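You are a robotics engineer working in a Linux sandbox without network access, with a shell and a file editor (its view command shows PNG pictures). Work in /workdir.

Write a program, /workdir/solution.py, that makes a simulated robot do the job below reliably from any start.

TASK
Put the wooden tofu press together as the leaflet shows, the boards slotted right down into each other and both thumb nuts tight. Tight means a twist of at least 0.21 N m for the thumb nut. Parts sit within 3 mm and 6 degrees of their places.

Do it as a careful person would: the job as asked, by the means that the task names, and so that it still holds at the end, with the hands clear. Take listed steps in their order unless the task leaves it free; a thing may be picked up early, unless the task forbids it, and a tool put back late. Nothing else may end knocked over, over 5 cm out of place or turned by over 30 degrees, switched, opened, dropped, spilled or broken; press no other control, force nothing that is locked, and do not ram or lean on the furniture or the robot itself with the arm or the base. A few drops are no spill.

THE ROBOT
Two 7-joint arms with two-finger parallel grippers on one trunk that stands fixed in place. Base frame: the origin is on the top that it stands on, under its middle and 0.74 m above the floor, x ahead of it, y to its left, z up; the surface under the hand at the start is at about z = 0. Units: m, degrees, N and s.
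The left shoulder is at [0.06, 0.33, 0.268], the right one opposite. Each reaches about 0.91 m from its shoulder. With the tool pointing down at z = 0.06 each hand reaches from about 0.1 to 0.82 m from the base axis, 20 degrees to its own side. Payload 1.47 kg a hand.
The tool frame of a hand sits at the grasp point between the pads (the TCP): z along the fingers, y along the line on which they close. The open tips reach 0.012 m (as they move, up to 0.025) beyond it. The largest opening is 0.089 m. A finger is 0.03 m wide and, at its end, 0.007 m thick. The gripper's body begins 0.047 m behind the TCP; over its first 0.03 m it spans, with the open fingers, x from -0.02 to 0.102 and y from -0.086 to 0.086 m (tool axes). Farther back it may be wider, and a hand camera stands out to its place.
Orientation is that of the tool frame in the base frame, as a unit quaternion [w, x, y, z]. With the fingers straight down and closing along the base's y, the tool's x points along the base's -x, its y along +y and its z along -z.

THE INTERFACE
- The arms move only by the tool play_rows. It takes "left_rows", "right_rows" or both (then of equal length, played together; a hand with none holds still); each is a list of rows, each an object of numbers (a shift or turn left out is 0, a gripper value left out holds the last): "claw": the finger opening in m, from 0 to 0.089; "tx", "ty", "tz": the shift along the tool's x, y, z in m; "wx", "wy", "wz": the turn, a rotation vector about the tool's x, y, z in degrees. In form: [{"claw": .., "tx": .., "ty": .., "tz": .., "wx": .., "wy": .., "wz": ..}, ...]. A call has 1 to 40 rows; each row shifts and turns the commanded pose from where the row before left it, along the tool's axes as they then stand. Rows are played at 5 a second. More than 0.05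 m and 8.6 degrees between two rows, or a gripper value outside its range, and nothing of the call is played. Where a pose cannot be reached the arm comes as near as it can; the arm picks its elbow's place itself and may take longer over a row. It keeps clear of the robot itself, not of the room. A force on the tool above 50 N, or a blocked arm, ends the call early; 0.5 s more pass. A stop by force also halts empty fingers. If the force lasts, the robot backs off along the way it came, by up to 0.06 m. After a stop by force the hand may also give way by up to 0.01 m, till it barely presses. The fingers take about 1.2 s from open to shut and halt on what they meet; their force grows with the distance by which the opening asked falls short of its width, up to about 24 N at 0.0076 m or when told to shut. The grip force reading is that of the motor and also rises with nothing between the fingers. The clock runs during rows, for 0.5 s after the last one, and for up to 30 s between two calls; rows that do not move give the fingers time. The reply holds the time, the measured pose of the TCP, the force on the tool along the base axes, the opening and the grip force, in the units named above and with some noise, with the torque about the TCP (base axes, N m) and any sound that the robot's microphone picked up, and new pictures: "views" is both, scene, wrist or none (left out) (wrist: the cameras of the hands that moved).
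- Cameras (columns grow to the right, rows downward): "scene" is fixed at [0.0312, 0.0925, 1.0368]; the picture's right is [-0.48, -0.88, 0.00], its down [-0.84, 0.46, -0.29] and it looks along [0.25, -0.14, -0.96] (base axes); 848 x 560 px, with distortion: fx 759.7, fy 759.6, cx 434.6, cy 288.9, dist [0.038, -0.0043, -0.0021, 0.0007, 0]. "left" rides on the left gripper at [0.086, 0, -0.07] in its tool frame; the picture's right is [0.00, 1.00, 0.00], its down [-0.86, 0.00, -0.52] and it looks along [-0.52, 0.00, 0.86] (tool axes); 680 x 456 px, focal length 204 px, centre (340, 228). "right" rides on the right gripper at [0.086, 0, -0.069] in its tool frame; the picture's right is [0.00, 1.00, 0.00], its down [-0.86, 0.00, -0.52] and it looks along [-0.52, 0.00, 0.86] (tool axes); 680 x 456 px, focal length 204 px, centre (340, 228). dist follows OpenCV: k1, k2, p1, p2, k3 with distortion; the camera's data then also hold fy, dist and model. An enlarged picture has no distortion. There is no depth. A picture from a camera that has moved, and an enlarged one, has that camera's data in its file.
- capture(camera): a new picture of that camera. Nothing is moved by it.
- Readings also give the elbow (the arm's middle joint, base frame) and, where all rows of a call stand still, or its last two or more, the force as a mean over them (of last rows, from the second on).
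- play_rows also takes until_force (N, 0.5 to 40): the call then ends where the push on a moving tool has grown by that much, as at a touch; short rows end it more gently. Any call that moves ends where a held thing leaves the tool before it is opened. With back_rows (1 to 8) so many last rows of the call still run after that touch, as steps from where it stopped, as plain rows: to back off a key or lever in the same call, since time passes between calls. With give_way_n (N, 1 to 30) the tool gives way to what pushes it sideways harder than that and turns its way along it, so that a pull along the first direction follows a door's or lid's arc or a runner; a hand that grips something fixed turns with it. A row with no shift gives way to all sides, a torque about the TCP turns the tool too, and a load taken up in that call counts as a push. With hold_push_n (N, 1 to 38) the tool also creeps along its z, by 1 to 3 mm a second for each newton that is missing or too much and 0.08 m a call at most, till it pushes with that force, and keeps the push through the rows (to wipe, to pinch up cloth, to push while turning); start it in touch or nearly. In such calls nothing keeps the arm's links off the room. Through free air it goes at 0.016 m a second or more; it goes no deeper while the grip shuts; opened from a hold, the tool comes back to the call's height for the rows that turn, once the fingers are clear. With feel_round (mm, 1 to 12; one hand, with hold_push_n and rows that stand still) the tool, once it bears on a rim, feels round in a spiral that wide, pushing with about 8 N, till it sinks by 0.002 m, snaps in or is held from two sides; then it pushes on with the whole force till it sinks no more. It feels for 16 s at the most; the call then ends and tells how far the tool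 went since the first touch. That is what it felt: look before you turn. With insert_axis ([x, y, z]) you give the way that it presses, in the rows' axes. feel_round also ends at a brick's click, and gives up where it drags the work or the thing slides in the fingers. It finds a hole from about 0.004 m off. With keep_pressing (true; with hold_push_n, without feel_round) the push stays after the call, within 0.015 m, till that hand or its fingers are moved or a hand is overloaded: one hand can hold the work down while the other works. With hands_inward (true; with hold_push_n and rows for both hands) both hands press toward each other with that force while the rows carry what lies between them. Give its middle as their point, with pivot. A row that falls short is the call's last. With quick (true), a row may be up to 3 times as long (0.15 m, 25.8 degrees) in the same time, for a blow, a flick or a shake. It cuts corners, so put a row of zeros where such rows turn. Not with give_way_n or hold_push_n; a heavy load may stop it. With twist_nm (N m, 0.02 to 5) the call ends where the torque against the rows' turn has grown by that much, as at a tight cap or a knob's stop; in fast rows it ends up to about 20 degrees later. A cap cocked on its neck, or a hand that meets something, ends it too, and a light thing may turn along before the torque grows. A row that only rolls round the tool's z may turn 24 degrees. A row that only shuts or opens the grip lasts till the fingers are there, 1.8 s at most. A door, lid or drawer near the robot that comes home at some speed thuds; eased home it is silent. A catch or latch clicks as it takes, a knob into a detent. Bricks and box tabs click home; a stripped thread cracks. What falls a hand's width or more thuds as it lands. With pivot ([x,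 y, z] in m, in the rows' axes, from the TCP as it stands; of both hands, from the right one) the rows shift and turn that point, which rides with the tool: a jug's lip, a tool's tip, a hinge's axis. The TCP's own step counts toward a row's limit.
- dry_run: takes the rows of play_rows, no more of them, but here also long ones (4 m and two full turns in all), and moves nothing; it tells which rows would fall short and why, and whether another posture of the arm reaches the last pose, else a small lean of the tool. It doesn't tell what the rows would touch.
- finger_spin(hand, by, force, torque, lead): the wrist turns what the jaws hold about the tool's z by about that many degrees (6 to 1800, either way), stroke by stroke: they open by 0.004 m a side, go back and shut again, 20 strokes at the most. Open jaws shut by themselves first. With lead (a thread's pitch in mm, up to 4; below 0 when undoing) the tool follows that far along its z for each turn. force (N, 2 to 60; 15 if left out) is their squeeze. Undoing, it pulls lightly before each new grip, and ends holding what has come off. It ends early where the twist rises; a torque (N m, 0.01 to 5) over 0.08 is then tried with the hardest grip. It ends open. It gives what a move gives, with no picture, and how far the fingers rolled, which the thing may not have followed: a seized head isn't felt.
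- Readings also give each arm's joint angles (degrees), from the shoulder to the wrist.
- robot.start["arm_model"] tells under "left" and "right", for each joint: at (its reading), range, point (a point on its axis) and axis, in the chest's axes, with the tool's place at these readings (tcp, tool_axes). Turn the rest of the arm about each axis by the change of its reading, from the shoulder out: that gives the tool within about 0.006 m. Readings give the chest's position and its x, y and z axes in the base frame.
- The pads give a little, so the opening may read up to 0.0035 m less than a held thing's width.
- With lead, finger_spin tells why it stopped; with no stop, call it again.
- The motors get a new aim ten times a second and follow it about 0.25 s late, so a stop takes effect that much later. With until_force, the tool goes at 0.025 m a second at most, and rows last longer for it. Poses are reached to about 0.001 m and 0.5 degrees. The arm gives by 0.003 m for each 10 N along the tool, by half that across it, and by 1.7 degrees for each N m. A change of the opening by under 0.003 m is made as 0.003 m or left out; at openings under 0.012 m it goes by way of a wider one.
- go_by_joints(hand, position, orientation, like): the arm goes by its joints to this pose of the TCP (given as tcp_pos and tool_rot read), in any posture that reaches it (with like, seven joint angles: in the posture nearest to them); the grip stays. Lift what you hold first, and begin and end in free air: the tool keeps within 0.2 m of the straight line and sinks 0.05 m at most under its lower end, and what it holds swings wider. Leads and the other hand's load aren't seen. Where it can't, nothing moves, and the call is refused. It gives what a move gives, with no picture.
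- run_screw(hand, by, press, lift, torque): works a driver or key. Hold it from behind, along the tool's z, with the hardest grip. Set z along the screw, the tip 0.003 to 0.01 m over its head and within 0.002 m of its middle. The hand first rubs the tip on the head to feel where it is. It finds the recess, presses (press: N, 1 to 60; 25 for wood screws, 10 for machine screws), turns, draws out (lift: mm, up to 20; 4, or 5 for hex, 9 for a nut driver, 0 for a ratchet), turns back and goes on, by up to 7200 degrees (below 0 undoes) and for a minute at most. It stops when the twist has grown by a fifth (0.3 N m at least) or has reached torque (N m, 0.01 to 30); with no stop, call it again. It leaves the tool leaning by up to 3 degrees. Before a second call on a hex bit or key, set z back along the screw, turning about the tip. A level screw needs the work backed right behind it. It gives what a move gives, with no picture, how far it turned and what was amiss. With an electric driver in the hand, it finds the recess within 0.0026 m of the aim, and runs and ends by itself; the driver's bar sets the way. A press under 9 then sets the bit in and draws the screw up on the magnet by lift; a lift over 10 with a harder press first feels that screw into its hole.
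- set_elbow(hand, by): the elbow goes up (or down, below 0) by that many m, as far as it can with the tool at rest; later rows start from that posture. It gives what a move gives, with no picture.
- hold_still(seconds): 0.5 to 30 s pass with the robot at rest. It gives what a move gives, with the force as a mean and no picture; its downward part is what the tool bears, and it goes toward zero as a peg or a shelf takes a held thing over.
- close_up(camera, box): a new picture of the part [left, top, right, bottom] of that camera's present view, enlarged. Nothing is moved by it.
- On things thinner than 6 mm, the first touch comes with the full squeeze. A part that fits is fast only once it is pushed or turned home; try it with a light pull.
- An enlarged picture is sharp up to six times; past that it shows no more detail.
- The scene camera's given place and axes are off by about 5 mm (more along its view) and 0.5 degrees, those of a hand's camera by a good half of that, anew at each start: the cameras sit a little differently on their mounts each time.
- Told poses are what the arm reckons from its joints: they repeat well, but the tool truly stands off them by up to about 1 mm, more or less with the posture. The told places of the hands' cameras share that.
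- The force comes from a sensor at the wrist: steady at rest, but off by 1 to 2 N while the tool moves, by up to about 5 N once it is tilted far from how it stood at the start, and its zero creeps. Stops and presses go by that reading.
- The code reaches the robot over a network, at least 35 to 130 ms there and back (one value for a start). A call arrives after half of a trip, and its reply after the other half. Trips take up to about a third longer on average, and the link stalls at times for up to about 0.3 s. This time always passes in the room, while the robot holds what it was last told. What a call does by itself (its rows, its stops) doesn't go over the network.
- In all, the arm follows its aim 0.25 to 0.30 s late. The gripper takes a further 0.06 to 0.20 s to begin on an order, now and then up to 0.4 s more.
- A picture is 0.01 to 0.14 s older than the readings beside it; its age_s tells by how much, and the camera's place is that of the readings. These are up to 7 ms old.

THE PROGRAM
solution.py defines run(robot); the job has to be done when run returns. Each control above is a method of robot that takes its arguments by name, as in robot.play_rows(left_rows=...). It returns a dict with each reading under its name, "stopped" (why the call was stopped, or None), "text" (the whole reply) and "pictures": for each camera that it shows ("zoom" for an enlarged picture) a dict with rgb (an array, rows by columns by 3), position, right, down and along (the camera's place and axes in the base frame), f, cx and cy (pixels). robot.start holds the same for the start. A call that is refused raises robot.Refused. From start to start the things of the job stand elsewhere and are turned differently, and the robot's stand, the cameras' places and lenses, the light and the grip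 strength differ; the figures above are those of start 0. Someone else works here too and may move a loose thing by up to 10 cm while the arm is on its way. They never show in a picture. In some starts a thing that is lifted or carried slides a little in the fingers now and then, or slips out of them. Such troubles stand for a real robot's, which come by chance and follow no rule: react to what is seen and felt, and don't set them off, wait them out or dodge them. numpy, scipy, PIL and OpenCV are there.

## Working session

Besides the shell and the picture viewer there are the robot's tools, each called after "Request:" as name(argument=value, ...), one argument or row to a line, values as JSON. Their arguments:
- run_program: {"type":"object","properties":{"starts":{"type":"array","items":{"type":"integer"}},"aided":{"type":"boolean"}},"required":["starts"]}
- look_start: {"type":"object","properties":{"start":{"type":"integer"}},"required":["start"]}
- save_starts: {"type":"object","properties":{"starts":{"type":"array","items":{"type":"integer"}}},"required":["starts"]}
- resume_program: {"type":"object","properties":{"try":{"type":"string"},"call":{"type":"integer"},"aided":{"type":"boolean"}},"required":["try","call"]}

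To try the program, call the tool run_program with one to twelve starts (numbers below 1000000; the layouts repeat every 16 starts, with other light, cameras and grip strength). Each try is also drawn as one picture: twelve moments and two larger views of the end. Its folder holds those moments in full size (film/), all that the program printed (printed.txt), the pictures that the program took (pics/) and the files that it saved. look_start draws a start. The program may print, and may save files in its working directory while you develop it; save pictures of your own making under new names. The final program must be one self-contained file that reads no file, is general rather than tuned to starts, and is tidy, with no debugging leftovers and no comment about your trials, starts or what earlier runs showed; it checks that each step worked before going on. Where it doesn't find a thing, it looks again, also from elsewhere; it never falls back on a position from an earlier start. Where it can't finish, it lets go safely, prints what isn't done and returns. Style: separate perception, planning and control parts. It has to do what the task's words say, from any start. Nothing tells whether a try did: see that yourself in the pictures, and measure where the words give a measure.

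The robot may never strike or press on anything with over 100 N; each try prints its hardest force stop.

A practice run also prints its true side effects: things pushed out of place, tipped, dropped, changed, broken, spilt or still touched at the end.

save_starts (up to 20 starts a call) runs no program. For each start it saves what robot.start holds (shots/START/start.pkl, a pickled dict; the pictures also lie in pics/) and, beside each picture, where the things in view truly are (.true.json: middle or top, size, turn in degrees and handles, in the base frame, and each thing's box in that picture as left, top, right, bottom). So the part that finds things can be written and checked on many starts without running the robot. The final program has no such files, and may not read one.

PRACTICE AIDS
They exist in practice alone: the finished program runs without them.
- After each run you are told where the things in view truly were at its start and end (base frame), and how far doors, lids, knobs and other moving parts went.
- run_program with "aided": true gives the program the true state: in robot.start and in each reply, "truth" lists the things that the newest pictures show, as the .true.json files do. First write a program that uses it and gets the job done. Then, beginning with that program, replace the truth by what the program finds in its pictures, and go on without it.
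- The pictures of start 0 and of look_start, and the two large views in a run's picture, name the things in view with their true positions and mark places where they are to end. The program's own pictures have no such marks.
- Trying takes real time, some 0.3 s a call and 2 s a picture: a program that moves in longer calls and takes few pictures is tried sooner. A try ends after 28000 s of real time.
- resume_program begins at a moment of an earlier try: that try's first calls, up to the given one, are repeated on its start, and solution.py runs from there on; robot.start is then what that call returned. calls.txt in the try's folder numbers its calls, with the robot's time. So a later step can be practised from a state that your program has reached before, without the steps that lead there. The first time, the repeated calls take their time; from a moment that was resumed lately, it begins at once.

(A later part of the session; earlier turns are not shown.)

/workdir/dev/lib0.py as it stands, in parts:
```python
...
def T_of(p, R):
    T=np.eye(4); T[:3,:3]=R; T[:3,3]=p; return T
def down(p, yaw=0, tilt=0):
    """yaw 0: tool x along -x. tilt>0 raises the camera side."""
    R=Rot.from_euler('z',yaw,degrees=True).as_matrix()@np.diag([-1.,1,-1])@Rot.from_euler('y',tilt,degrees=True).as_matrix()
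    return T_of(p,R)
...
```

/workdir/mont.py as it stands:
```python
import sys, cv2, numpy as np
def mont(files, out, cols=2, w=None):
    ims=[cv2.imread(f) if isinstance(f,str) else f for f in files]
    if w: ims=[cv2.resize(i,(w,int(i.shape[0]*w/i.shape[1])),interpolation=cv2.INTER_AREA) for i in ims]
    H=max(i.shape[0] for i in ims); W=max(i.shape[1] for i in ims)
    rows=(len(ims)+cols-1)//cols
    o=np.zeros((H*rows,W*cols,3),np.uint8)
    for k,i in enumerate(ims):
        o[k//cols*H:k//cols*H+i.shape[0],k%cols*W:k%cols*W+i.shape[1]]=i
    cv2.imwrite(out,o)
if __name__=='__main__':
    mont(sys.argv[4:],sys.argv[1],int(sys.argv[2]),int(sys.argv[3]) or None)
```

Request:
run_program(
  starts=[0],
  aided=true,
)

```text
start 0: the program ran to its end; ended at 37 s after 41 calls; force stops 0; side effects: none; picture: runs/004_start0/film.png
truly, at the start (base frame, m): tofu press base middle [0.266, 0.01, 0.067], turned 79.0 degrees; drain plate middle [0.169, 0.215, 0.006], turned -87.0 degrees; long side board middle [0.403, -0.149, 0.04], turned 176.0 degrees; short end board middle [0.352, -0.304, 0.035], turned -156.0 degrees; long side board middle [0.4, -0.191, 0.04], turned 176.0 degrees; short end board middle [0.369, -0.342, 0.035], turned -156.0 degrees; wooden plunger middle [0.423, 0.221, 0.029], turned -93.0 degrees; press bar middle [0.451, -0.002, 0.007], turned 95.0 degrees; rubber buffer middle [0.342, 0.241, 0.008], turned 53.0 degrees; rubber buffer middle [0.212, 0.302, 0.008], turned 35.0 degrees; thumb nut middle [0.212, -0.161, 0.009], turned 72.0 degrees; thumb nut middle [0.147, -0.216, 0.009], turned 69.0 degrees; iron pot prong middle [0.345, 0.425, 0.044], turned -180.0 degrees; iron pot prong middle [0.345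, 0.465, 0.044], turned -180.0 degrees; leaflet middle [0.606, 0.021, 0.133], turned -91.0 degrees; long board rack middle [0.402, -0.17, 0.01], turned -94.0 degrees
truly, at the end (base frame, m): tofu press base middle [0.266, 0.01, 0.067], turned 79.0 degrees; drain plate middle [0.169, 0.215, 0.006], turned -87.0 degrees; long side board middle [0.403, -0.149, 0.04], turned 176.0 degrees; short end board middle [0.352, -0.304, 0.035], turned -156.0 degrees; long side board middle [0.4, -0.191, 0.04], turned 176.0 degrees; short end board middle [0.369, -0.342, 0.035], turned -156.0 degrees; wooden plunger middle [0.423, 0.221, 0.029], turned -93.0 degrees; press bar middle [0.451, -0.002, 0.007], turned 95.0 degrees; rubber buffer middle [0.342, 0.241, 0.008], turned 53.0 degrees; rubber buffer middle [0.212, 0.302, 0.008], turned 35.0 degrees; thumb nut middle [0.212, -0.161, 0.009], turned 72.0 degrees; thumb nut middle [0.147, -0.216, 0.009], turned 69.0 degrees; long board rack middle [0.402, -0.17, 0.01], turned -94.0 degrees; leaflet middle [0.606, 0.021, 0.133], turned -91.0 degrees; short board rack middle [0.361, -0.323, 0.01], turned -66.0 degrees
, 0.008], 'size': [0.022, 0.022, 0.016], 'yaw': 35.0, 'tilt': 0, 'foot_top_z': [0.0, 0.016]}, {'name': 'thumb nut', 'centre': [0.212, -0.161, 0.009], 'size': [0.032, 0.032, 0.018], 'yaw': 72.0, 'tilt': 0, 'foot_top_z': [0.0, 0.018]}, {'name': 'thumb nut', 'centre': [0.147, -0.216, 0.009], 'size': [0.032, 0.032, 0.018], 'yaw': 69.0, 'tilt': 0, 'foot_top_z': [0.0, 0.018]}, {'name': 'long board rack', 'centre': [0.402, -0.17, 0.01], 'size': [0.08, 0.166, 0.02], 'yaw': -94.0, 'tilt': 0, 'foot_top_z': [0.0, 0.02]}, {'name': 'short board rack', 'centre': [0.361, -0.323, 0.01], 'size': [0.08, 0.126, 0.02], 'yaw': -66.0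, 'tilt': 0, 'foot_top_z': [0.0, 0.02]}, {'name': 'leaflet', 'centre': [0.606, 0.021, 0.133], 'size': [0.42, 0.193, 0.265], 'yaw': -91.0, 'tilt': 0, 'foot_top_z': [0.0, 0.265]}, {'name': 'iron pot prong', 'centre': [0.345, 0.425, 0.044], 'size': [0.062, 0.006, 0.068], 'yaw': -180.0, 'tilt': 0, 'foot_top_z': [0.01, 0.078]}], 'pictures': {}}
right go [ 0.3 -0.3  0.3] err mm [  65.9  162.1 -151.6] deg [ -0.36   1.69 -64.42] stopped in row 2 (right hand): the arm was blocked (forearm on something outside); the commanded pose is now the measured one [112.6, -51.9, -72.1, 140.4, -50.8, 72.3, -172.0] t 24.6 real 0.3
left go [0.42 0.22 0.3 ] err mm [-0.2 -0.4 -0.3] deg [-0.23  0.11  0.  ] None [55.1, -23.8, -31.6, 124.6, -12.7, 76.5, -151.2] t 26.4 real 0.3
left go [0.41 0.22 0.11] err mm [ 0.2  0.  -0.1] deg [-0.11  0.11  0.  ] None [55.3, -10.6, -38.3, 147.4, -10.0, 41.5, -155.0] t 28.0 real 0.3
shot plunger0 (456, 680, 3) 509.0 337.5 205.8 real 0.5
left go [0.4  0.22 0.11] err mm [ 0.  -0.3 -0.3] deg [ 0.13 -0.47  0.16] None [101.4, -61.5, -77.8, 144.1, -63.3, 73.5, -175.4] t 30.4 real 0.5
shot plunger1 (456, 680, 3) 509.0 280.3 213.5 real 0.3
left go [0.36 0.24 0.06] err mm [0.2 0.3 0.1] deg [-0.23 -0.23 -0.11] None [92.6, -51.5, -82.1, 154.8, -65.2, 58.9, -116.7] t 32.8 real 0.5
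shot buffer (456, 680, 3) 1220.9 335.2 261.0 real 0.3
left go [0.26 0.2  0.08] err mm [-0.1 -0.3  0.7] deg [ 0.    0.11 -0.23] None [85.9, -58.0, -63.5, 168.6, -57.9, 63.6, -105.2] t 34.0 real 0.3
shot plate (456, 680, 3) 610.8 258.7 624.6 real 0.5
left go [0.4  0.15 0.2 ] err mm [ 0.2 -0.5 -0.3] deg [0.   0.34 0.23] None [108.1, -46.6, -67.3, 133.2, -43.7, 74.7, -116.5] t 35.7 real 0.3
left go [0.42 0.   0.18] err mm [ 0.1 -0.   0.5] deg [ 0.   -0.11 -0.23] None [148.6, -36.7, -93.8, 115.0, -40.2, 67.9, -108.4] t 37.3 real 0.3
shot bar (456, 680, 3) 509.0 340.3 273.8 real 0.3
```

```bash
cd /workdir; ls runs/004*
```

```text
calls.txt
film
film.png
pics
printed.txt
shots.pkl
solution.py
```

```bash
cd /workdir; cut -c1-330 runs/004*/printed.txt | head -70
```

```text
/workdir/runs/004_start0 True
left go [0.36 0.42 0.35] err mm [0.3 0.  0.1] deg [0.11 0.   0.  ] None [39.1, -43.6, -36.0, 124.6, -23.9, 92.7, -169.9] t 1.9 real 0.4
time_s: 1.9
left_tcp_pos: [0.3603, 0.42, 0.3501]
left_tool_rot: [0.0, 0.0, 1.0, -0.001]
left_force: [-0.1, -0.1, -0.2]
left_wrist_torque: [0.01, -0.02, 0.0]
left_gripper_width: 0.0888
left_gripper_force: 0.0
left_joint angles: [39.1, -43.6, -36.0, 124.6, -23.9, 92.7, -169.9]
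left_elbow: [-0.0539, 0.462, 0.5101]
right_tcp_pos: [0.3789, -0.0979, 0.3549]
right_tool_rot: [0.0, -0.001, 1.0, 0.0]
right_force: [-0.2, 0.1, 0.0]
right_wrist_torque: [-0.02, -0.03, 0.0]
right_gripper_width: 0.0888
right_gripper_force: 0.1
right_joint angles: [49.7, -16.5, -11.4, 112.7, -3.3, 83.5, -141.0]
right_elbow: [0.0459, -0.3629, 0.564]
left joints allow a turn about the tool's z of: [60.0, -360.0]
chest position: [0.0, 0.0002, 0.268]
chest axes: [[1.0, 0.0001, 0.0], [-0.0001, 1.0, 0.0], [0.0, 0.0, 1.0]]
right go [0.33 0.   0.2 ] err mm [ 0.2 -0.4 -0.4] deg [ 0.11  0.   -0.11] None [54.1, -6.3, -3.4, 128.7, -0.5, 57.7, -129.0] t 3.5 real 0.4
shot b0 (456, 680, 3) 203.6 340.0 228.0 real 0.4
shot b0z (456, 680, 3) 407.2 317.8 421.2 real 0.3
shot fing (456, 680, 3) 468.2 340.0 57.0 real 0.3
right go [ 0.266 -0.05   0.17 ] err mm [-0.9  0.3 -0.9] deg [-0.02  0.16  0.45] None [46.6, -19.6, 6.9, 146.8, 3.0, 52.8, -49.2] t 6.4 real 0.5
shot b1z (456, 680, 3) 305.4 319.5 342.0 real 0.5
shot post1 (456, 680, 3) 814.4 -62.8 912.0 real 0.3
right go [0.266 0.05  0.17 ] err mm [ 0.3  0.  -0.1] deg [ 0.09  0.07 -0.45] None [148.1, -24.8, -81.2, 129.0, -29.2, 58.7, -175.4] t 11.3 real 0.9
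shot b2z (456, 680, 3) 305.4 351.2 322.5 real 0.3
right go [0.266 0.01  0.2  ] err mm [-0.5 -0.3  0.2] deg [-0.04  0.04  0.23] None [134.6, -17.3, -79.2, 124.2, -0.2, 70.1, -122.1] t 14.2 real 0.7
shot b3z (456, 680, 3) 407.2 339.4 212.2 real 0.3
right go [ 0.39 -0.17  0.13] err mm [-14.2  21.2   8.8] deg [-1.46  2.82  9.79] stopped in row 11 (right hand): the arm was blocked; the commanded pose is now the measured one [115.9, -57.8, -74.8, 138.6, -56.1, 78.1, -176.0] t 17.1 real 0.6
shot long0 (456, 680, 3) 407.2 414.8 267.8 real 0.5
right go [ 0.4  -0.17  0.13] err mm [-23.6  23.4  10. ] deg [  0.49   2.8  -68.13] stopped in row 2 (right hand): the arm was blocked (forearm on something outside); the commanded pose is now the measured one [115.7, -57.5, -74.7, 138.7, -55.9, 77.3, -174.0] t 18.0 real 0.2
shot long1 (456, 680, 3) 407.2 415.8 272.8 real 0.3
right go [ 0.36 -0.32  0.11] err mm [ 15.2 174.9  31.5] deg [  0.24   2.31 -67.82] stopped in row 2 (right hand): the arm was blocked (forearm on something outside); the commanded pose is now the measured one [115.6, -57.5, -74.3, 138.9, -55.9, 77.1, -173.5] t 19.0 real 0.2
shot short0 (456, 680, 3) 509.0 597.2 570.0 real 0.3
right go [ 0.36 -0.32  0.11] err mm [ 14.5 176.2  31.9] deg [   1.64    2.09 -137.14] stopped in row 2 (right hand): the arm was blocked (forearm on something outside); the commanded pose is now the measured one [115.5, -57.4, -74.2, 139.1, -55.8, 76.8, -172.6] t 20.0 real 0.2
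shot short1 (456, 680, 3) 509.0 613.2 570.0 real 0.3
right go [ 0.25 -0.16  0.2 ] err mm [121.6  17.7 -56.8] deg [  0.     2.18 -66.17] stopped in row 2 (right hand): the arm was blocked (forearm on something outside); the commanded pose is now the measured one [115.3, -57.3, -73.8, 139.3, -55.3, 76.6, -171.6] t 20.9 real 0.2
right go [ 0.25 -0.17  0.06] err mm [120.   29.1  82.9] deg [ -0.29   1.89 -55.66] stopped in row 2 (right hand): the arm was blocked (forearm on something outside); the commanded pose is now the measured one [115.3, -57.3, -73.7, 139.6, -55.3, 76.3, -170.8] t 21.8 real 0.2
shot nut (456, 680, 3) 1221.6 -562.1 916.2 real 0.3
right go [ 0.25 -0.16  0.25] err mm [ 117.4   20.5 -104.9] deg [ -0.36   1.94 -64.83] stopped in row 2 (right hand): the arm was blocked (forearm on something outside); the commanded pose is now the measured one [115.0, -57.1, -73.1, 139.8, -54.7, 76.2, -169.8] t 22.7 real 0.2
mast 10 {'stopped': None, 'text': "right hand would fall short: row 9, 10 (row 9: the arm would meet the robot's body; short by 0.019 m and 3.0 degrees; no clear posture reaches the last pose from here)", 'right hand would fall short': "row 9, 10 (row 9: the arm would meet the robot's body; short by 0.019 m and 3.0 degrees; no c
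mast2 15 {'stopped': None, 'text': 'right hand would fall short: row 6, 7, 8, 9, 10, 11, 12, 13, 14, 15 (row 6: joint 2, 7 at its end (1 is at the shoulder); short by 0.015 m and 5.0 degrees; another posture of the arm reaches the last pose)', 'right hand would fall short': 'row 6, 7, 8, 9, 10, 11, 12, 13, 14, 15 (row 6: joint 2
own 9 {'stopped': None, 'text': 'right hand would fall short: row 7, 8, 9 (row 7: joint 2, 4 at its end (1 is at the shoulder); short by 0.02 m and 4.0 degrees; no clear posture reaches the last pose from here)', 'right hand would fall short': 'row 7, 8, 9 (row 7: joint 2, 4 at its end (1 is at the shoulder); short by 0.02 m and
far 13 {'stopped': None, 'text': 'right hand would fall short: row 8, 9, 10, 11, 12, 13 (row 8: joint 1 at its end (1 is at the shoulder); short by 0.039 m and 5.0 degrees; no clear posture reaches the last pose from here; it does with the tool turned by [30.0, 0.0, 0.0] degrees about the base axes)', 'right hand would fall shor
right go [ 0.3 -0.3  0.3] err mm [  65.9  162.1 -151.6] deg [ -0.36   1.69 -64.42] stopped in row 2 (right hand): the arm was blocked (forearm on something outside); the commanded pose is now the measured one [112.6, -51.9, -72.1, 140.4, -50.8, 72.3, -172.0] t 24.6 real 0.3
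left go [0.42 0.22 0.3 ] err mm [-0.2 -0.4 -0.3] deg [-0.23  0.11  0.  ] None [55.1, -23.8, -31.6, 124.6, -12.7, 76.5, -151.2] t 26.4 real 0.3
left go [0.41 0.22 0.11] err mm [ 0.2  0.  -0.1] deg [-0.11  0.11  0.  ] None [55.3, -10.6, -38.3, 147.4, -10.0, 41.5, -155.0] t 28.0 real 0.3
shot plunger0 (456, 680, 3) 509.0 337.5 205.8 real 0.5
left go [0.4  0.22 0.11] err mm [ 0.  -0.3 -0.3] deg [ 0.13 -0.47  0.16] None [101.4, -61.5, -77.8, 144.1, -63.3, 73.5, -175.4] t 30.4 real 0.5
shot plunger1 (456, 680, 3) 509.0 280.3 213.5 real 0.3
left go [0.36 0.24 0.06] err mm [0.2 0.3 0.1] deg [-0.23 -0.23 -0.11] None [92.6, -51.5, -82.1, 154.8, -65.2, 58.9, -116.7] t 32.8 real 0.5
shot buffer (456, 680, 3) 1220.9 335.2 261.0 real 0.3
left go [0.26 0.2  0.08] err mm [-0.1 -0.3  0.7] deg [ 0.    0.11 -0.23] None [85.9, -58.0, -63.5, 168.6, -57.9, 63.6, -105.2] t 34.0 real 0.3
shot plate (456, 680, 3) 610.8 258.7 624.6 real 0.5
left go [0.4  0.15 0.2 ] err mm [ 0.2 -0.5 -0.3] deg [0.   0.34 0.23] None [108.1, -46.6, -67.3, 133.2, -43.7, 74.7, -116.5] t 35.7 real 0.3
left go [0.42 0.   0.18] err mm [ 0.1 -0.   0.5] deg [ 0.   -0.11 -0.23] None [148.6, -36.7, -93.8, 115.0, -40.2, 67.9, -108.4] t 37.3 real 0.3
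shot bar (456, 680, 3) 509.0 340.3 273.8 real 0.3
```

View /workdir/runs/004_start0/film.png

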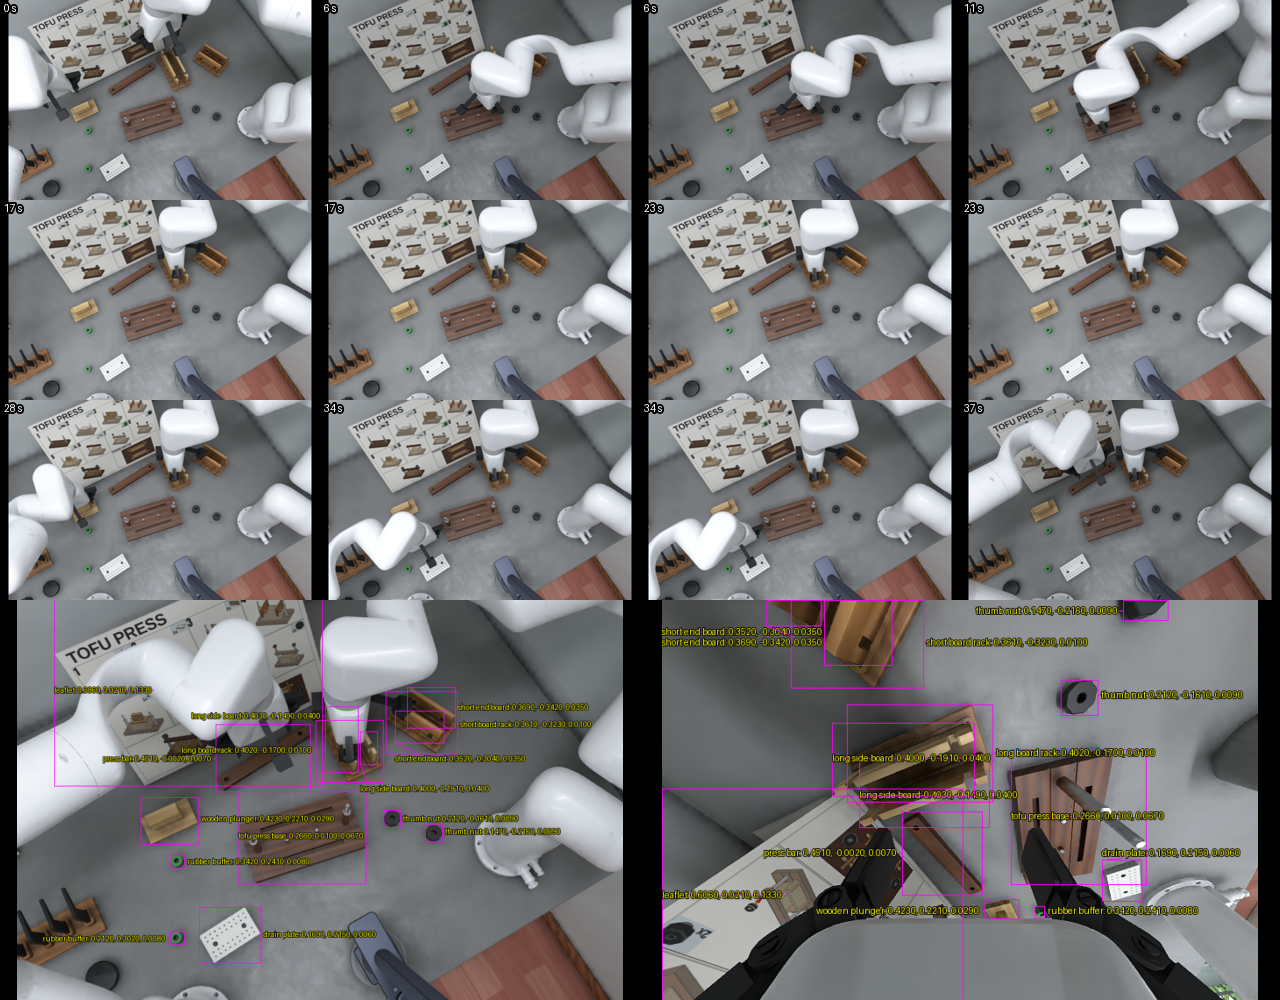

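```bash
cd /workdir; python3 -c "
import pickle,cv2
from mont import mont
S={s['name']:s for s in pickle.load(open('runs/004_start0/shots.pkl','rb'))}
g=lambda n:S[n]['rgb'][...,::-1]
mont([g(n) for n in ['b0z','fing','b1z','post1','b2z','b3z']],'pics/a.png',2)
mont([g(n) for n in ['plunger0','plunger1','buffer','plate','bar','long0']],'pics/b.png',2)
"; grep -E "^(mast|own|far)" runs/004*/printed.txt | sed "s/', 'right hand would.*//"
```

```text
mast 10 {'stopped': None, 'text': "right hand would fall short: row 9, 10 (row 9: the arm would meet the robot's body; short by 0.019 m and 3.0 degrees; no clear posture reaches the last pose from here)", 'right hand would fall short': "row 9, 10 (row 9: the arm would meet the robot's body; short by 0.019 m and 3.0 degrees; no clear posture reaches the last pose from here)", 'truth': [{'name': 'tofu press base', 'centre': [0.266, 0.01, 0.067], 'size': [0.22, 0.116, 0.134], 'yaw': 79.0, 'tilt': 0, 'foot_top_z': [0.0, 0.134]}, {'name': 'drain plate', 'centre': [0.169, 0.215, 0.006], 'size': [0.097, 0.057, 0.012], 'yaw': -87.0, 'tilt': 0, 'foot_top_z': [0.0, 0.012]}, {'name': 'long side board', 'centre': [0.403, -0.149, 0.04], 'size': [0.144, 0.008, 0.06], 'yaw': 176.0, 'tilt': 0, 'foot_top_z': [0.01, 0.07]}, {'name': 'short end board', 'centre': [0.352, -0.304, 0.035], 'size': [0.104, 0.008, 0.05], 'yaw': -156.0, 'tilt': 0, 'foot_top_z': [0.01, 0.06]}, {'name': 'long side board', 'centre': [0.4, -0.191, 0.04], 'size': [0.144, 0.008, 0.06], 'yaw': 176.0, 'tilt': 0, 'foot_top_z': [0.01, 0.07]}, {'name': 'short end board', 'centre': [0.369, -0.342, 0.035], 'size': [0.104, 0.008, 0.05], 'yaw': -156.0, 'tilt': 0, 'foot_top_z': [0.01, 0.06]}, {'name': 'wooden plunger', 'centre': [0.423, 0.221, 0.029], 'size': [0.097, 0.057, 0.058], 'yaw':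 -93.0, 'tilt': 0, 'foot_top_z': [0.0, 0.058]}, {'name': 'press bar', 'centre': [0.451, -0.002, 0.007], 'size': [0.208, 0.028, 0.014], 'yaw': 95.0, 'tilt': 0, 'foot_top_z': [0.0, 0.014]}, {'name': 'rubber buffer', 'centre': [0.342, 0.241, 0.008], 'size': [0.022, 0.022, 0.016], 'yaw': 53.0, 'tilt': 0, 'foot_top_z': [0.0, 0.016]}, {'name': 'rubber buffer', 'centre': [0.212, 0.302, 0.008], 'size': [0.022, 0.022, 0.016], 'yaw': 35.0, 'tilt': 0, 'foot_top_z': [0.0, 0.016]}, {'name': 'thumb nut', 'centre': [0.212, -0.161, 0.009], 'size': [0.032, 0.032, 0.018], 'yaw': 72.0, 'tilt': 0, 'foot_top_z': [0.0, 0.018]}, {'name': 'thumb nut', 'centre': [0.147, -0.216, 0.009], 'size': [0.032, 0.032, 0.018], 'yaw': 69.0, 'tilt': 0, 'foot_top_z': [0.0, 0.018]}, {'name': 'long board rack', 'centre': [0.402, -0.17, 0.01], 'size': [0.08, 0.166, 0.02], 'yaw': -94.0, 'tilt': 0, 'foot_top_z': [0.0, 0.02]}, {'name': 'short board rack', 'centre': [0.361, -0.323, 0.01], 'size': [0.08, 0.126, 0.02], 'yaw': -66.0, 'tilt': 0, 'foot_top_z': [0.0, 0.02]}, {'name': 'leaflet', 'centre': [0.606, 0.021, 0.133], 'size': [0.42, 0.193, 0.265], 'yaw': -91.0, 'tilt': 0, 'foot_top_z': [0.0, 0.265]}, {'name': 'iron pot prong', 'centre': [0.345, 0.425, 0.044], 'size': [0.062, 0.006, 0.068], 'yaw': -180.0, 'tilt': 0, 'foot_top_z': [0.01, 0.078]}], 'pictures': {}}
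mast2 15 {'stopped': None, 'text': 'right hand would fall short: row 6, 7, 8, 9, 10, 11, 12, 13, 14, 15 (row 6: joint 2, 7 at its end (1 is at the shoulder); short by 0.015 m and 5.0 degrees; another posture of the arm reaches the last pose)
own 9 {'stopped': None, 'text': 'right hand would fall short: row 7, 8, 9 (row 7: joint 2, 4 at its end (1 is at the shoulder); short by 0.02 m and 4.0 degrees; no clear posture reaches the last pose from here)
far 13 {'stopped': None, 'text': 'right hand would fall short: row 8, 9, 10, 11, 12, 13 (row 8: joint 1 at its end (1 is at the shoulder); short by 0.039 m and 5.0 degrees; no clear posture reaches the last pose from here; it does with the tool turned by [30.0, 0.0, 0.0] degrees about the base axes)
```

View /workdir/pics/a.png

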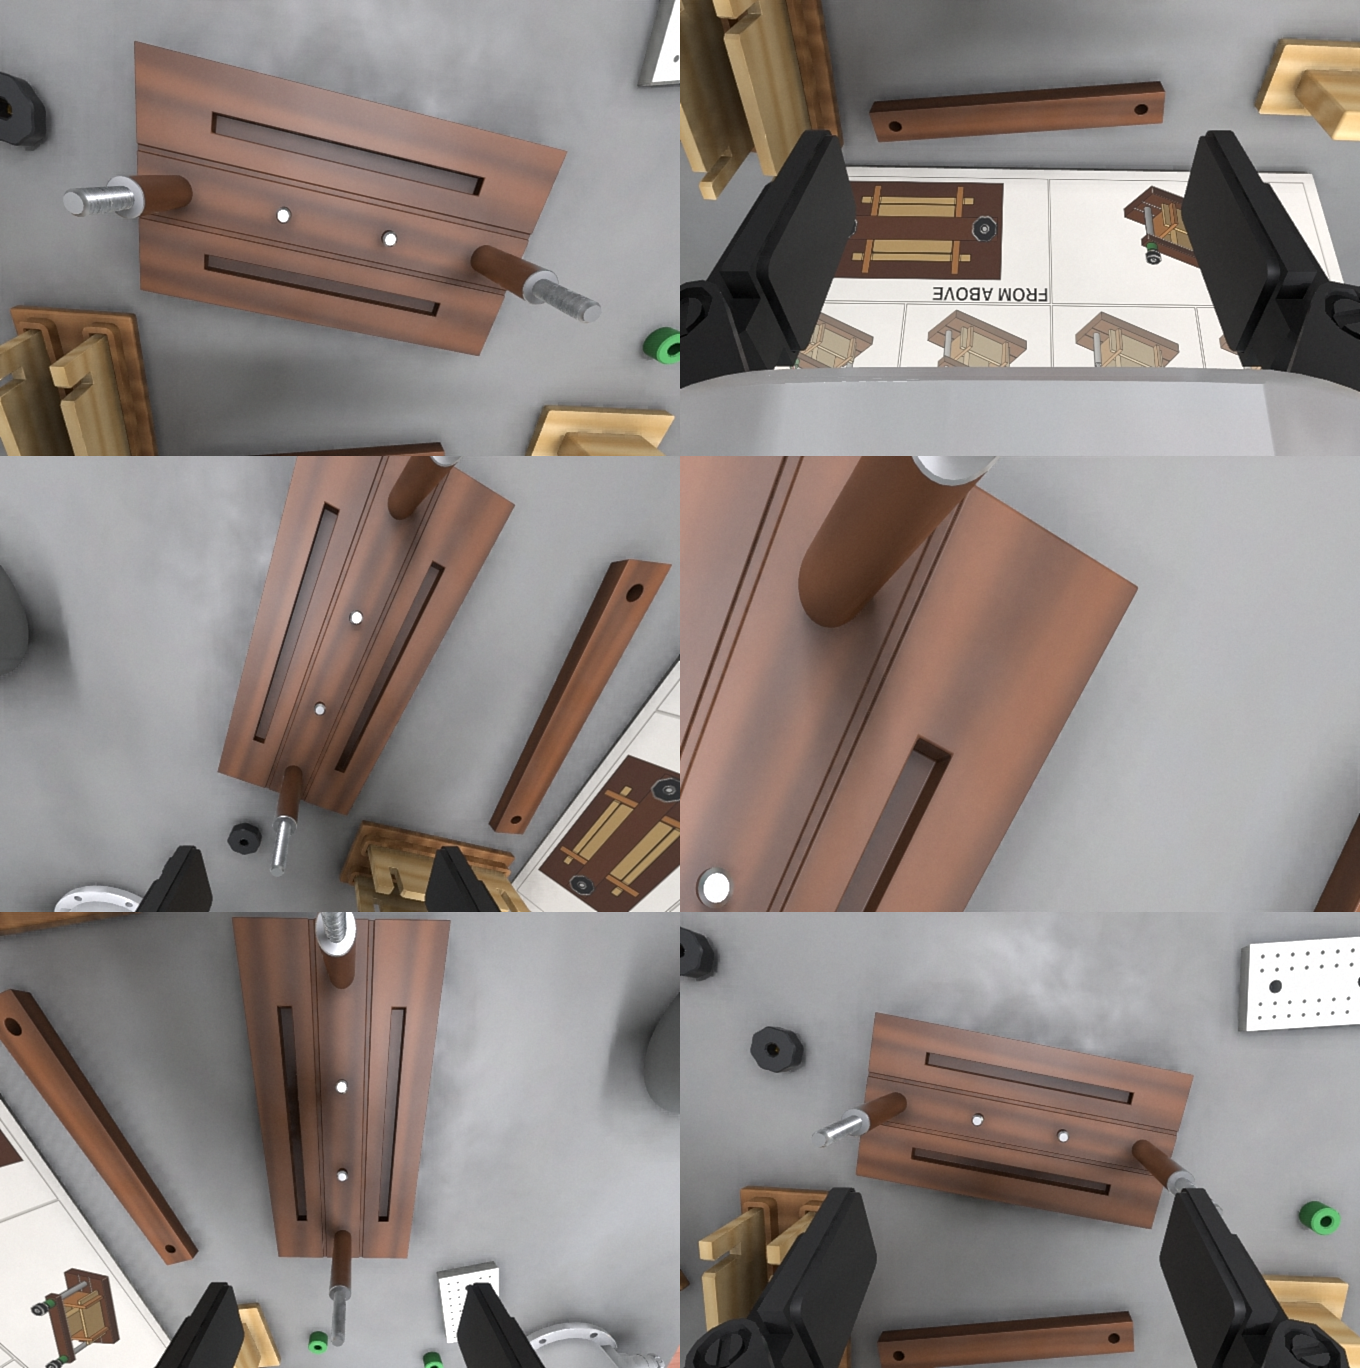

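View /workdir/pics/b.png

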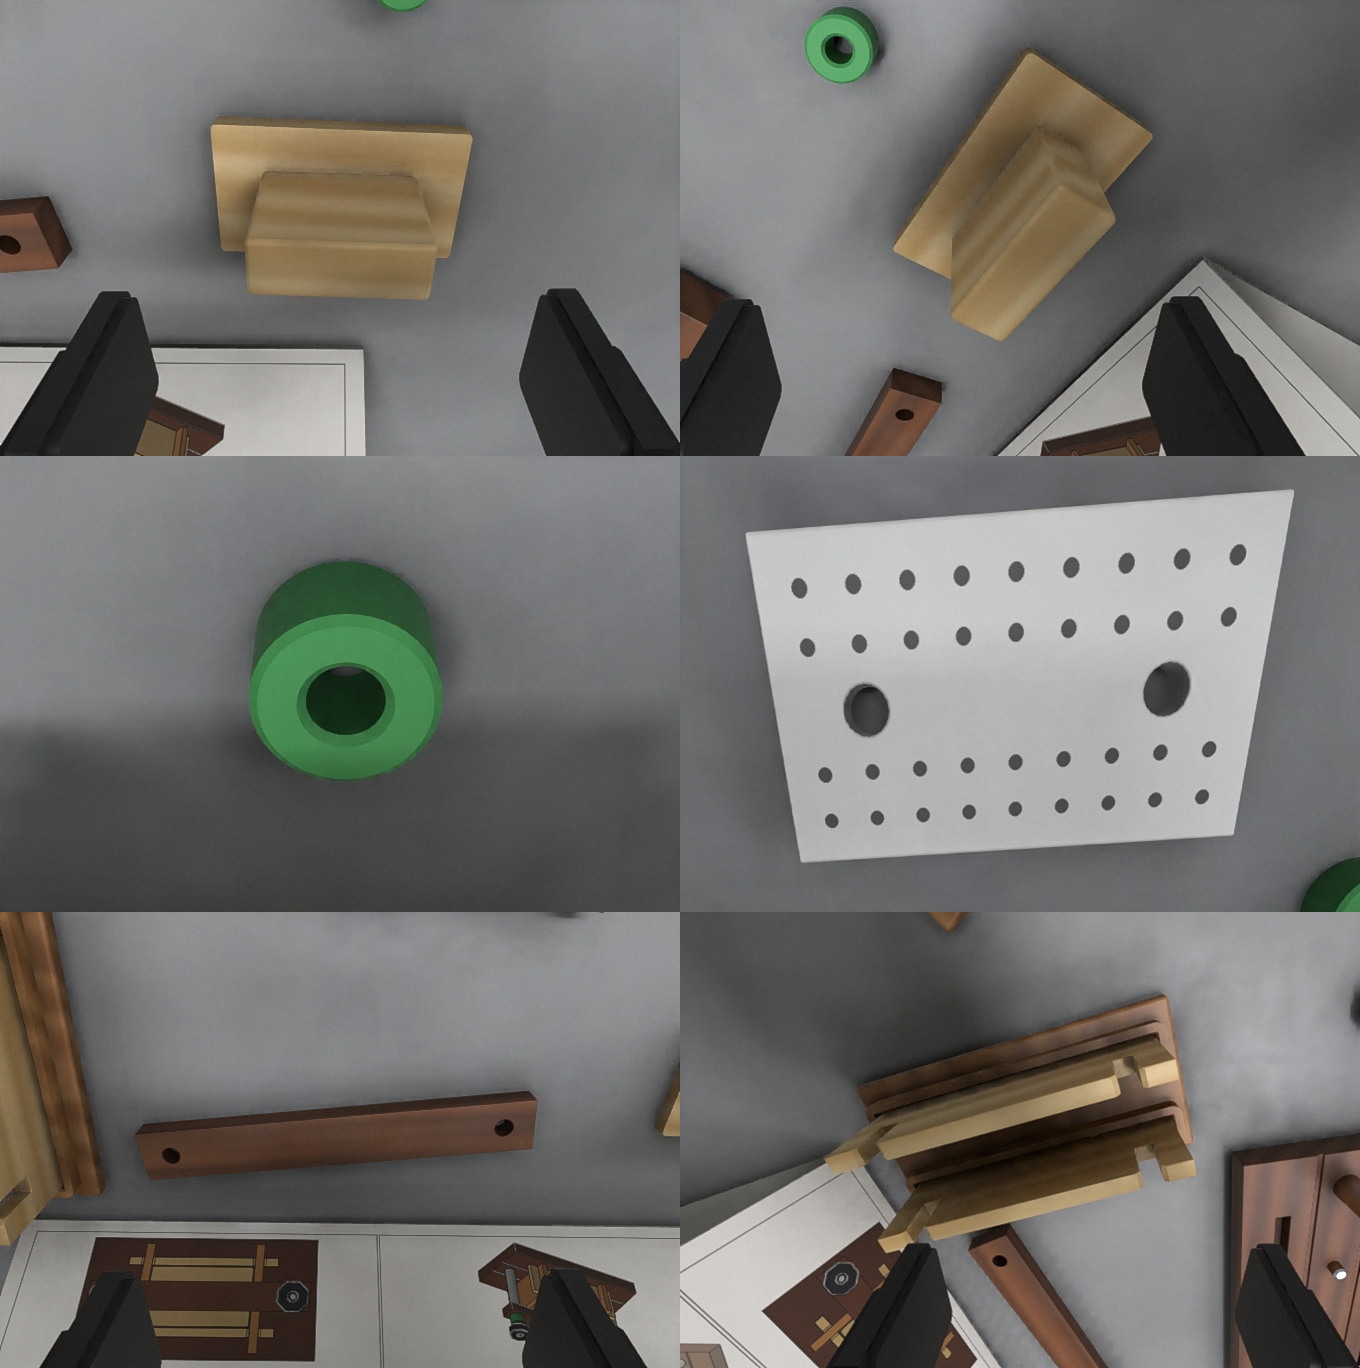

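```bash
cd /workdir; cat > dev/k0.py <<'EOF'
import sys; sys.path.insert(0,'dev')
from lib0 import *
s=pickle.load(open('shots/0/start.pkl','rb'))
def fk(m,q):
    T=np.eye(4); P=[];A=[]
    for i in range(7):
        p=T[:3,:3]@m['point'][i]+T[:3,3]; a=T[:3,:3]@m['axis'][i]; a/=np.linalg.norm(a)
        P.append(p);A.append(a)
        R=Rot.from_rotvec(a*np.radians(q[i]-m['at'][i])).as_matrix()
        T=T_of(p-R@p,R)@T
    E=T@T_of(m['tcp'],np.array(m['tool_axes']).T); E[2,3]+=0.268
    P=np.array(P)+[0,0,.268]
    return E,P,np.array(A)
def track(m,q,B,n=50):
    q=np.array(q,float); A0=fk(m,q)[0]
    rv=Rot.from_matrix(A0[:3,:3].T@B[:3,:3]).as_rotvec()
    for k in range(1,n+1):
        G=T_of(A0[:3,3]+(B[:3,3]-A0[:3,3])*k/n,A0[:3,:3]@Rot.from_rotvec(rv*k/n).as_matrix())
        for it in range(3):
            E,P,A=fk(m,q)
            J=np.vstack([np.cross(A,E[:3,3]-P).T,A.T])
            e=np.r_[G[:3,3]-E[:3,3],Rot.from_matrix(G[:3,:3]@E[:3,:3].T).as_rotvec()]
            q+=np.degrees(np.linalg.pinv(J)@e)
    return q
np.set_printoptions(precision=4,suppress=True,linewidth=200)
m=s['arm_model']['left']
print(track(m,m['at'],down([0.36,0.42,0.35])),'[39.1, -43.6, -36.0, 124.6, -23.9, 92.7, -169.9]')
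print(track(m,[39.1, -43.6, -36.0, 124.6, -23.9, 92.7, -169.9],down([0.42,0.22,0.3])),'[55.1, -23.8, -31.6, 124.6, -12.7, 76.5, -151.2]')
print(track(m,[108.1, -46.6, -67.3, 133.2, -43.7, 74.7, -116.5],down([0.42,0.,0.18])),'[148.6, -36.7, -93.8, 115.0, -40.2, 67.9, -108.4]')
print(fk(m,[148.6, -36.7, -93.8, 115.0, -40.2, 67.9, -108.4])[0])
for h in ['left','right']:
  m=s['arm_model'][h]
  E,P,A=fk(m,np.zeros(7)); print(E);print(np.c_[P,A])
print(track(m,m['at'],down([0.33,0,0.2])),'[54.1, -6.3, -3.4, 128.7, -0.5, 57.7, -129.0]')
print(track(m,[54.1, -6.3, -3.4, 128.7, -0.5, 57.7, -129.0],down([0.266,-0.05,0.17],-79)),'[46.6, -19.6, 6.9, 146.8, 3.0, 52.8, -49.2]')
print(fk(m,[115.9, -57.8, -74.8, 138.6, -56.1, 78.1, -176.0])[1])
def ray(p,u,v):
    K=np.array([[p['f'],0,p['cx']],[0,p.get('fy',p['f']),p['cy']],[0,0,1]])
    x=cv2.undistortPoints(np.array([[[u,v]]],float),K,np.array(p.get('dist',[0]*5),float)).ravel()
    return np.array(p['position']),np.array(p['right'])*x[0]+np.array(p['down'])*x[1]+np.array(p['along'])
def gp(i,u,v,z=0):
    p=pickle.load(open(f'shots/{i}/start.pkl','rb'))['pictures']['scene']; o,d=ray(p,u,v); return o+d*(z-o[2])/d[2]
print('wall0',gp(0,700,70),gp(0,815,225))
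print('wall5',gp(5,1305-848,65),gp(5,1605-848,238))
print('wall6',gp(6,750,645-560),gp(6,810,1095-560))
print('wall11',gp(11,1462-848,630-560),gp(11,1638-848,928-560))
def tri(obs):
    M=np.zeros((3,3));b=np.zeros(3)
    for i,u,v in obs:
        o,d=ray(pickle.load(open(f'shots/{i}/start.pkl','rb'))['pictures']['scene'],u,v); d/=np.linalg.norm(d)
        Q=np.eye(3)-np.outer(d,d); M+=Q;b+=Q@o
    return np.linalg.solve(M,b)
print('ring',tri([(2,273,1093-560),(3,1423-848,1005-560),(5,1441-848,403),(6,328,1038-560),(7,1222-848,1063-560),(8,325,530),(13,1447-848,395),(14,188,995-560),(15,922-848,895-560)]))
print('front',tri([(2,337,975-560),(3,1343-848,930-560),(5,1364-848,350),(6,345,931-560),(7,1247-848,943-560),(8,422,460),(13,1356-848,342),(14,308,927-560),(0,481,443),(12,417,453)]))
print('polefoot',tri([(2,305,1032-560),(3,1378-848,965-560),(5,1404-848,378),(6,337,985-560),(7,1232-848,1000-560),(8,375,492),(13,1401-848,362),(14,250,962-560)]))
for i in range(16):
    s=pickle.load(open(f'shots/{i}/start.pkl','rb')); print(i,s['left_tcp_pos'],s['left_joint angles'],s['right_tcp_pos'],s['right_joint angles'],s['pictures']['left']['f'],s['pictures']['right']['f'],s['pictures']['left']['cx'])
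EOF
python3 dev/k0.py
```

```text
[  27.2296  -38.765   -29.6675  125.2604  -18.0564   89.664  -176.6071] [39.1, -43.6, -36.0, 124.6, -23.9, 92.7, -169.9]
[  51.0637  -23.1196  -28.4774  124.7986  -11.1258   76.0299 -152.7293] [55.1, -23.8, -31.6, 124.6, -12.7, 76.5, -151.2]
[ 148.7008  -37.121   -93.802   114.9274  -40.4582   68.1385 -108.4445] [148.6, -36.7, -93.8, 115.0, -40.2, 67.9, -108.4]
[[-1.     -0.0034  0.003   0.4201]
 [-0.0034  1.     -0.0006 -0.0002]
 [-0.003  -0.0007 -1.      0.1809]
 [ 0.      0.      0.      1.    ]]
[[-1.      0.     -0.     -0.041 ]
 [-0.     -1.     -0.      0.3299]
 [-0.     -0.      1.      1.1504]
 [ 0.      0.      0.      1.    ]]
[[ 0.06    0.33    0.268   0.      0.     -1.    ]
 [ 0.06    0.33    0.268   0.      1.      0.    ]
 [ 0.06    0.33    0.5611  0.0001  0.     -1.    ]
 [ 0.1125  0.3299  0.5611  0.      1.     -0.    ]
 [ 0.035   0.33    0.9036  0.     -0.     -1.    ]
 [ 0.035   0.33    0.9036 -0.      1.     -0.    ]
 [-0.041   0.33    1.0007  0.      0.     -1.    ]]
[[-1.     -0.0001 -0.0001 -0.041 ]
 [-0.     -1.      0.     -0.3299]
 [-0.0001  0.      1.      1.1503]
 [ 0.      0.      0.      1.    ]]
[[ 0.06   -0.33    0.268   0.      0.      1.    ]
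 [ 0.06   -0.33    0.268   0.0001  1.      0.    ]
 [ 0.06   -0.33    0.561  -0.      0.      1.    ]
 [ 0.1125 -0.33    0.5611  0.      1.     -0.    ]
 [ 0.035  -0.33    0.9035 -0.     -0.      1.    ]
 [ 0.035  -0.33    0.9035 -0.      1.     -0.    ]
 [-0.041  -0.33    1.0005 -0.0001  0.      1.    ]]
[  54.9825   -6.3663   -4.1536  128.7866   -0.5415   57.568  -128.8529] [54.1, -6.3, -3.4, 128.7, -0.5, 57.7, -129.0]
[ 47.5097 -19.5681   5.9648 146.5987   2.5059  52.9013 -49.3784] [46.6, -19.6, 6.9, 146.8, 3.0, 52.8, -49.2]
[[ 0.06   -0.33    0.268 ]
 [ 0.06   -0.33    0.268 ]
 [ 0.1683 -0.553   0.4241]
 [ 0.2107 -0.5243  0.4359]
 [ 0.3643 -0.212   0.3894]
 [ 0.3643 -0.212   0.3894]
 [ 0.3813 -0.1428  0.289 ]]
wall0 [ 0.4182 -0.5904  0.    ] [ 0.125  -0.5886  0.    ]
wall5 [ 0.7431 -0.5754  0.    ] [-0.0705 -0.5821  0.    ]
wall6 [ 0.741  -0.6946  0.    ] [-0.0828 -0.6822  0.    ]
wall11 [ 0.7428 -0.7191  0.    ] [-0.0841 -0.7077  0.    ]
ring [-0.0789  0.      0.1122]
front [0.0759 0.     0.0946]
polefoot [-0.0021 -0.0002  0.1039]
0 [0.4009, 0.2311, 0.2716] [36.6, -25.0, -17.3, 132.7, -7.7, 71.4, -156.8] [0.3789, -0.098, 0.3549] [49.7, -16.5, -11.4, 112.7, -3.3, 83.5, -141.0] 203.6 203.6 340.0
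1 [0.4144, 0.2052, 0.3173] [37.9, -21.1, -15.4, 122.4, -5.6, 77.9, -155.4] [0.3793, -0.0984, 0.3189] [50.2, -16.8, -12.2, 118.8, -3.6, 77.7, -140.7] 203.6 203.6 340.0
2 [0.3692, 0.1315, 0.3423] [61.1, -23.7, -22.5, 119.3, -8.9, 82.8, -138.5] [0.49, -0.2772, 0.2553] [78.0, -19.8, -63.6, 120.3, -19.1, 69.9, -157.6] 203.6 203.6 340.0
3 [0.4191, 0.1966, 0.2724] [38.2, -18.9, -15.6, 128.0, -5.3, 70.3, -154.9] [0.3651, -0.1403, 0.3409] [60.1, -25.3, -22.1, 120.8, -9.3, 83.0, -139.0] 203.6 203.6 340.0
4 [0.3885, 0.0482, 0.3305] [34.8, -9.2, 5.3, 110.1, 0.9, 79.0, -140.2] [0.3616, -0.3708, 0.3477] [-54.3, -41.7, 30.6, 126.6, 19.8, 90.8, 149.8] 203.6 203.6 340.0
5 [0.3801, 0.2636, 0.3061] [79.1, -49.9, -45.2, 129.3, -32.9, 90.5, -134.2] [0.3871, -0.061, 0.306] [38.0, -10.7, 1.4, 115.5, 0.2, 75.3, -140.7] 203.6 203.6 340.0
6 [0.459, 0.0632, 0.2597] [28.8, 0.9, 5.0, 110.7, 0.1, 68.4, -146.0] [0.454, -0.3635, 0.2543] [71.3, -39.4, -61.3, 126.1, -34.7, 77.9, -155.1] 203.6 203.6 340.0
7 [0.4427, 0.1344, 0.2479] [40.1, -8.5, -12.3, 122.7, -2.0, 65.6, -151.4] [0.3681, -0.1345, 0.3045] [56.2, -23.8, -19.7, 126.1, -8.0, 76.6, -140.0] 203.6 203.6 340.0
8 [0.3733, 0.5513, 0.3193] [-49.8, -19.1, 12.3, 120.8, 4.1, 78.0, 140.9] [0.3866, 0.0614, 0.2905] [46.0, 6.1, 4.4, 99.4, -0.5, 74.6, -129.5] 203.6 203.6 340.0
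9 [0.4594, -0.0529, 0.2519] [39.7, 15.3, 4.7, 93.8, -1.3, 70.9, -135.4] [0.419, -0.4728, 0.2972] [-64.7, -23.0, 36.2, 123.4, 13.8, 75.9, 145.8] 203.6 203.6 340.0
10 [0.3482, 0.5383, 0.3532] [-49.7, -24.1, 10.7, 119.3, 4.4, 84.4, 139.7] [0.3891, 0.0446, 0.3193] [44.4, 3.8, 4.5, 97.5, -0.3, 78.8, -131.1] 203.6 203.6 340.0
11 [0.3876, 0.0561, 0.2884] [32.5, -9.9, 6.9, 117.5, 1.2, 72.4, -141.1] [0.3876, -0.252, 0.3063] [73.9, -42.8, -43.2, 128.6, -27.9, 86.1, -138.5] 203.6 203.6 340.0
12 [0.3705, 0.1269, 0.3194] [61.1, -23.1, -22.8, 122.7, -8.9, 78.9, -138.3] [0.35, -0.1756, 0.3387] [61.7, -32.9, -24.6, 125.6, -13.2, 85.1, -138.1] 203.6 203.6 340.0
13 [0.3571, 0.1608, 0.347] [61.5, -29.5, -23.8, 122.3, -11.5, 85.2, -138.5] [0.4221, -0.1896, 0.2882] [81.0, -29.1, -49.0, 123.9, -22.2, 77.2, -139.0] 203.6 203.6 340.0
14 [0.3819, 0.0883, 0.3389] [47.9, -15.1, -9.4, 114.2, -2.5, 80.6, -140.8] [0.3631, -0.287, 0.3172] [70.4, -50.6, -40.0, 130.7, -30.1, 92.2, -139.0] 203.6 203.6 340.0
15 [0.3886, -0.0534, 0.3398] [45.1, 5.2, 4.6, 92.4, -0.4, 82.4, -130.1] [0.3376, -0.5015, 0.3549] [-57.9, -31.2, 18.9, 123.0, 9.6, 87.1, 137.7] 203.6 203.6 340.0
```

```bash
cd /workdir; cat > dev/rect.py <<'EOF'
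import sys; sys.path.insert(0,'dev'); sys.path.insert(0,'.')
from lib0 import *
from mont import mont
def proj(p,P):
    q=(np.asarray(P)-p['position'])@np.array([p['right'],p['down'],p['along']]).T
    return np.stack([p['cx']+p['f']*q[...,0]/q[...,2],p['cy']+p['f']*q[...,1]/q[...,2]],-1)
def rect(p,o,ex,ey,hw,hh,res=0.00025,grid=0.01):
    o,ex,ey=map(np.array,(o,ex,ey))
    a=np.arange(-hw,hw,res); b=np.arange(hh,-hh,-res)
    P=o+a[None,:,None]*ex+b[:,None,None]*ey
    uv=proj(p,P).astype(np.float32)
    im=cv2.remap(p['rgb'][...,::-1].copy(),uv[...,0],uv[...,1],cv2.INTER_CUBIC)
    ov=im.copy()
    for k in range(-30,31):
        x=int(round((k*grid+hw)/res)); y=int(round((hh-k*grid)/res))
        c=(0,255,255) if k%5==0 else (255,255,0)
        cv2.line(ov,(x,0),(x,9999),c,1); cv2.line(ov,(0,y),(9999,y),c,1)
    return cv2.addWeighted(im,0.75,ov,0.25,0)
def ax(yaw): a=np.radians(yaw); return np.array([np.cos(a),np.sin(a),0]),np.array([-np.sin(a),np.cos(a),0])
if __name__=='__main__':
    S=pickle.load(open('runs/003_start2/shots.pkl','rb')) if 0 else None
    import json
    def L(n):
        p=json.load(open(f'runs/003_start2/pics/{n}_zoom.json')); p={k:np.array(v) for k,v in p.items()}; p['rgb']=cv2.imread(f'runs/003_start2/pics/{n}_zoom.png')[...,::-1]; return p
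    S={s['name']:s for s in pickle.load(open('runs/004_start0/shots.pkl','rb'))}
    a=rect(S['b0z'],[0.266,0.01,0.018],*ax(79),0.12,0.065,0.0002)
    b=rect(S['plate'],[0.169,0.215,0.012],*ax(-87),0.06,0.04,0.0002)
    c=rect(S['bar'],[0.451,-0.002,0.014],*ax(95),0.12,0.02,0.0002)
    d=rect(S['buffer'],[0.342,0.241,0.016],*ax(0),0.02,0.02,0.0001,0.005)
    b=np.hstack([b,d,np.zeros((400,200,3),np.uint8)])
    cv2.imwrite('pics/a.png',np.vstack([a,b[:,:a.shape[1]],c]))
EOF
python3 dev/rect.py
```

```text
(no output)
```

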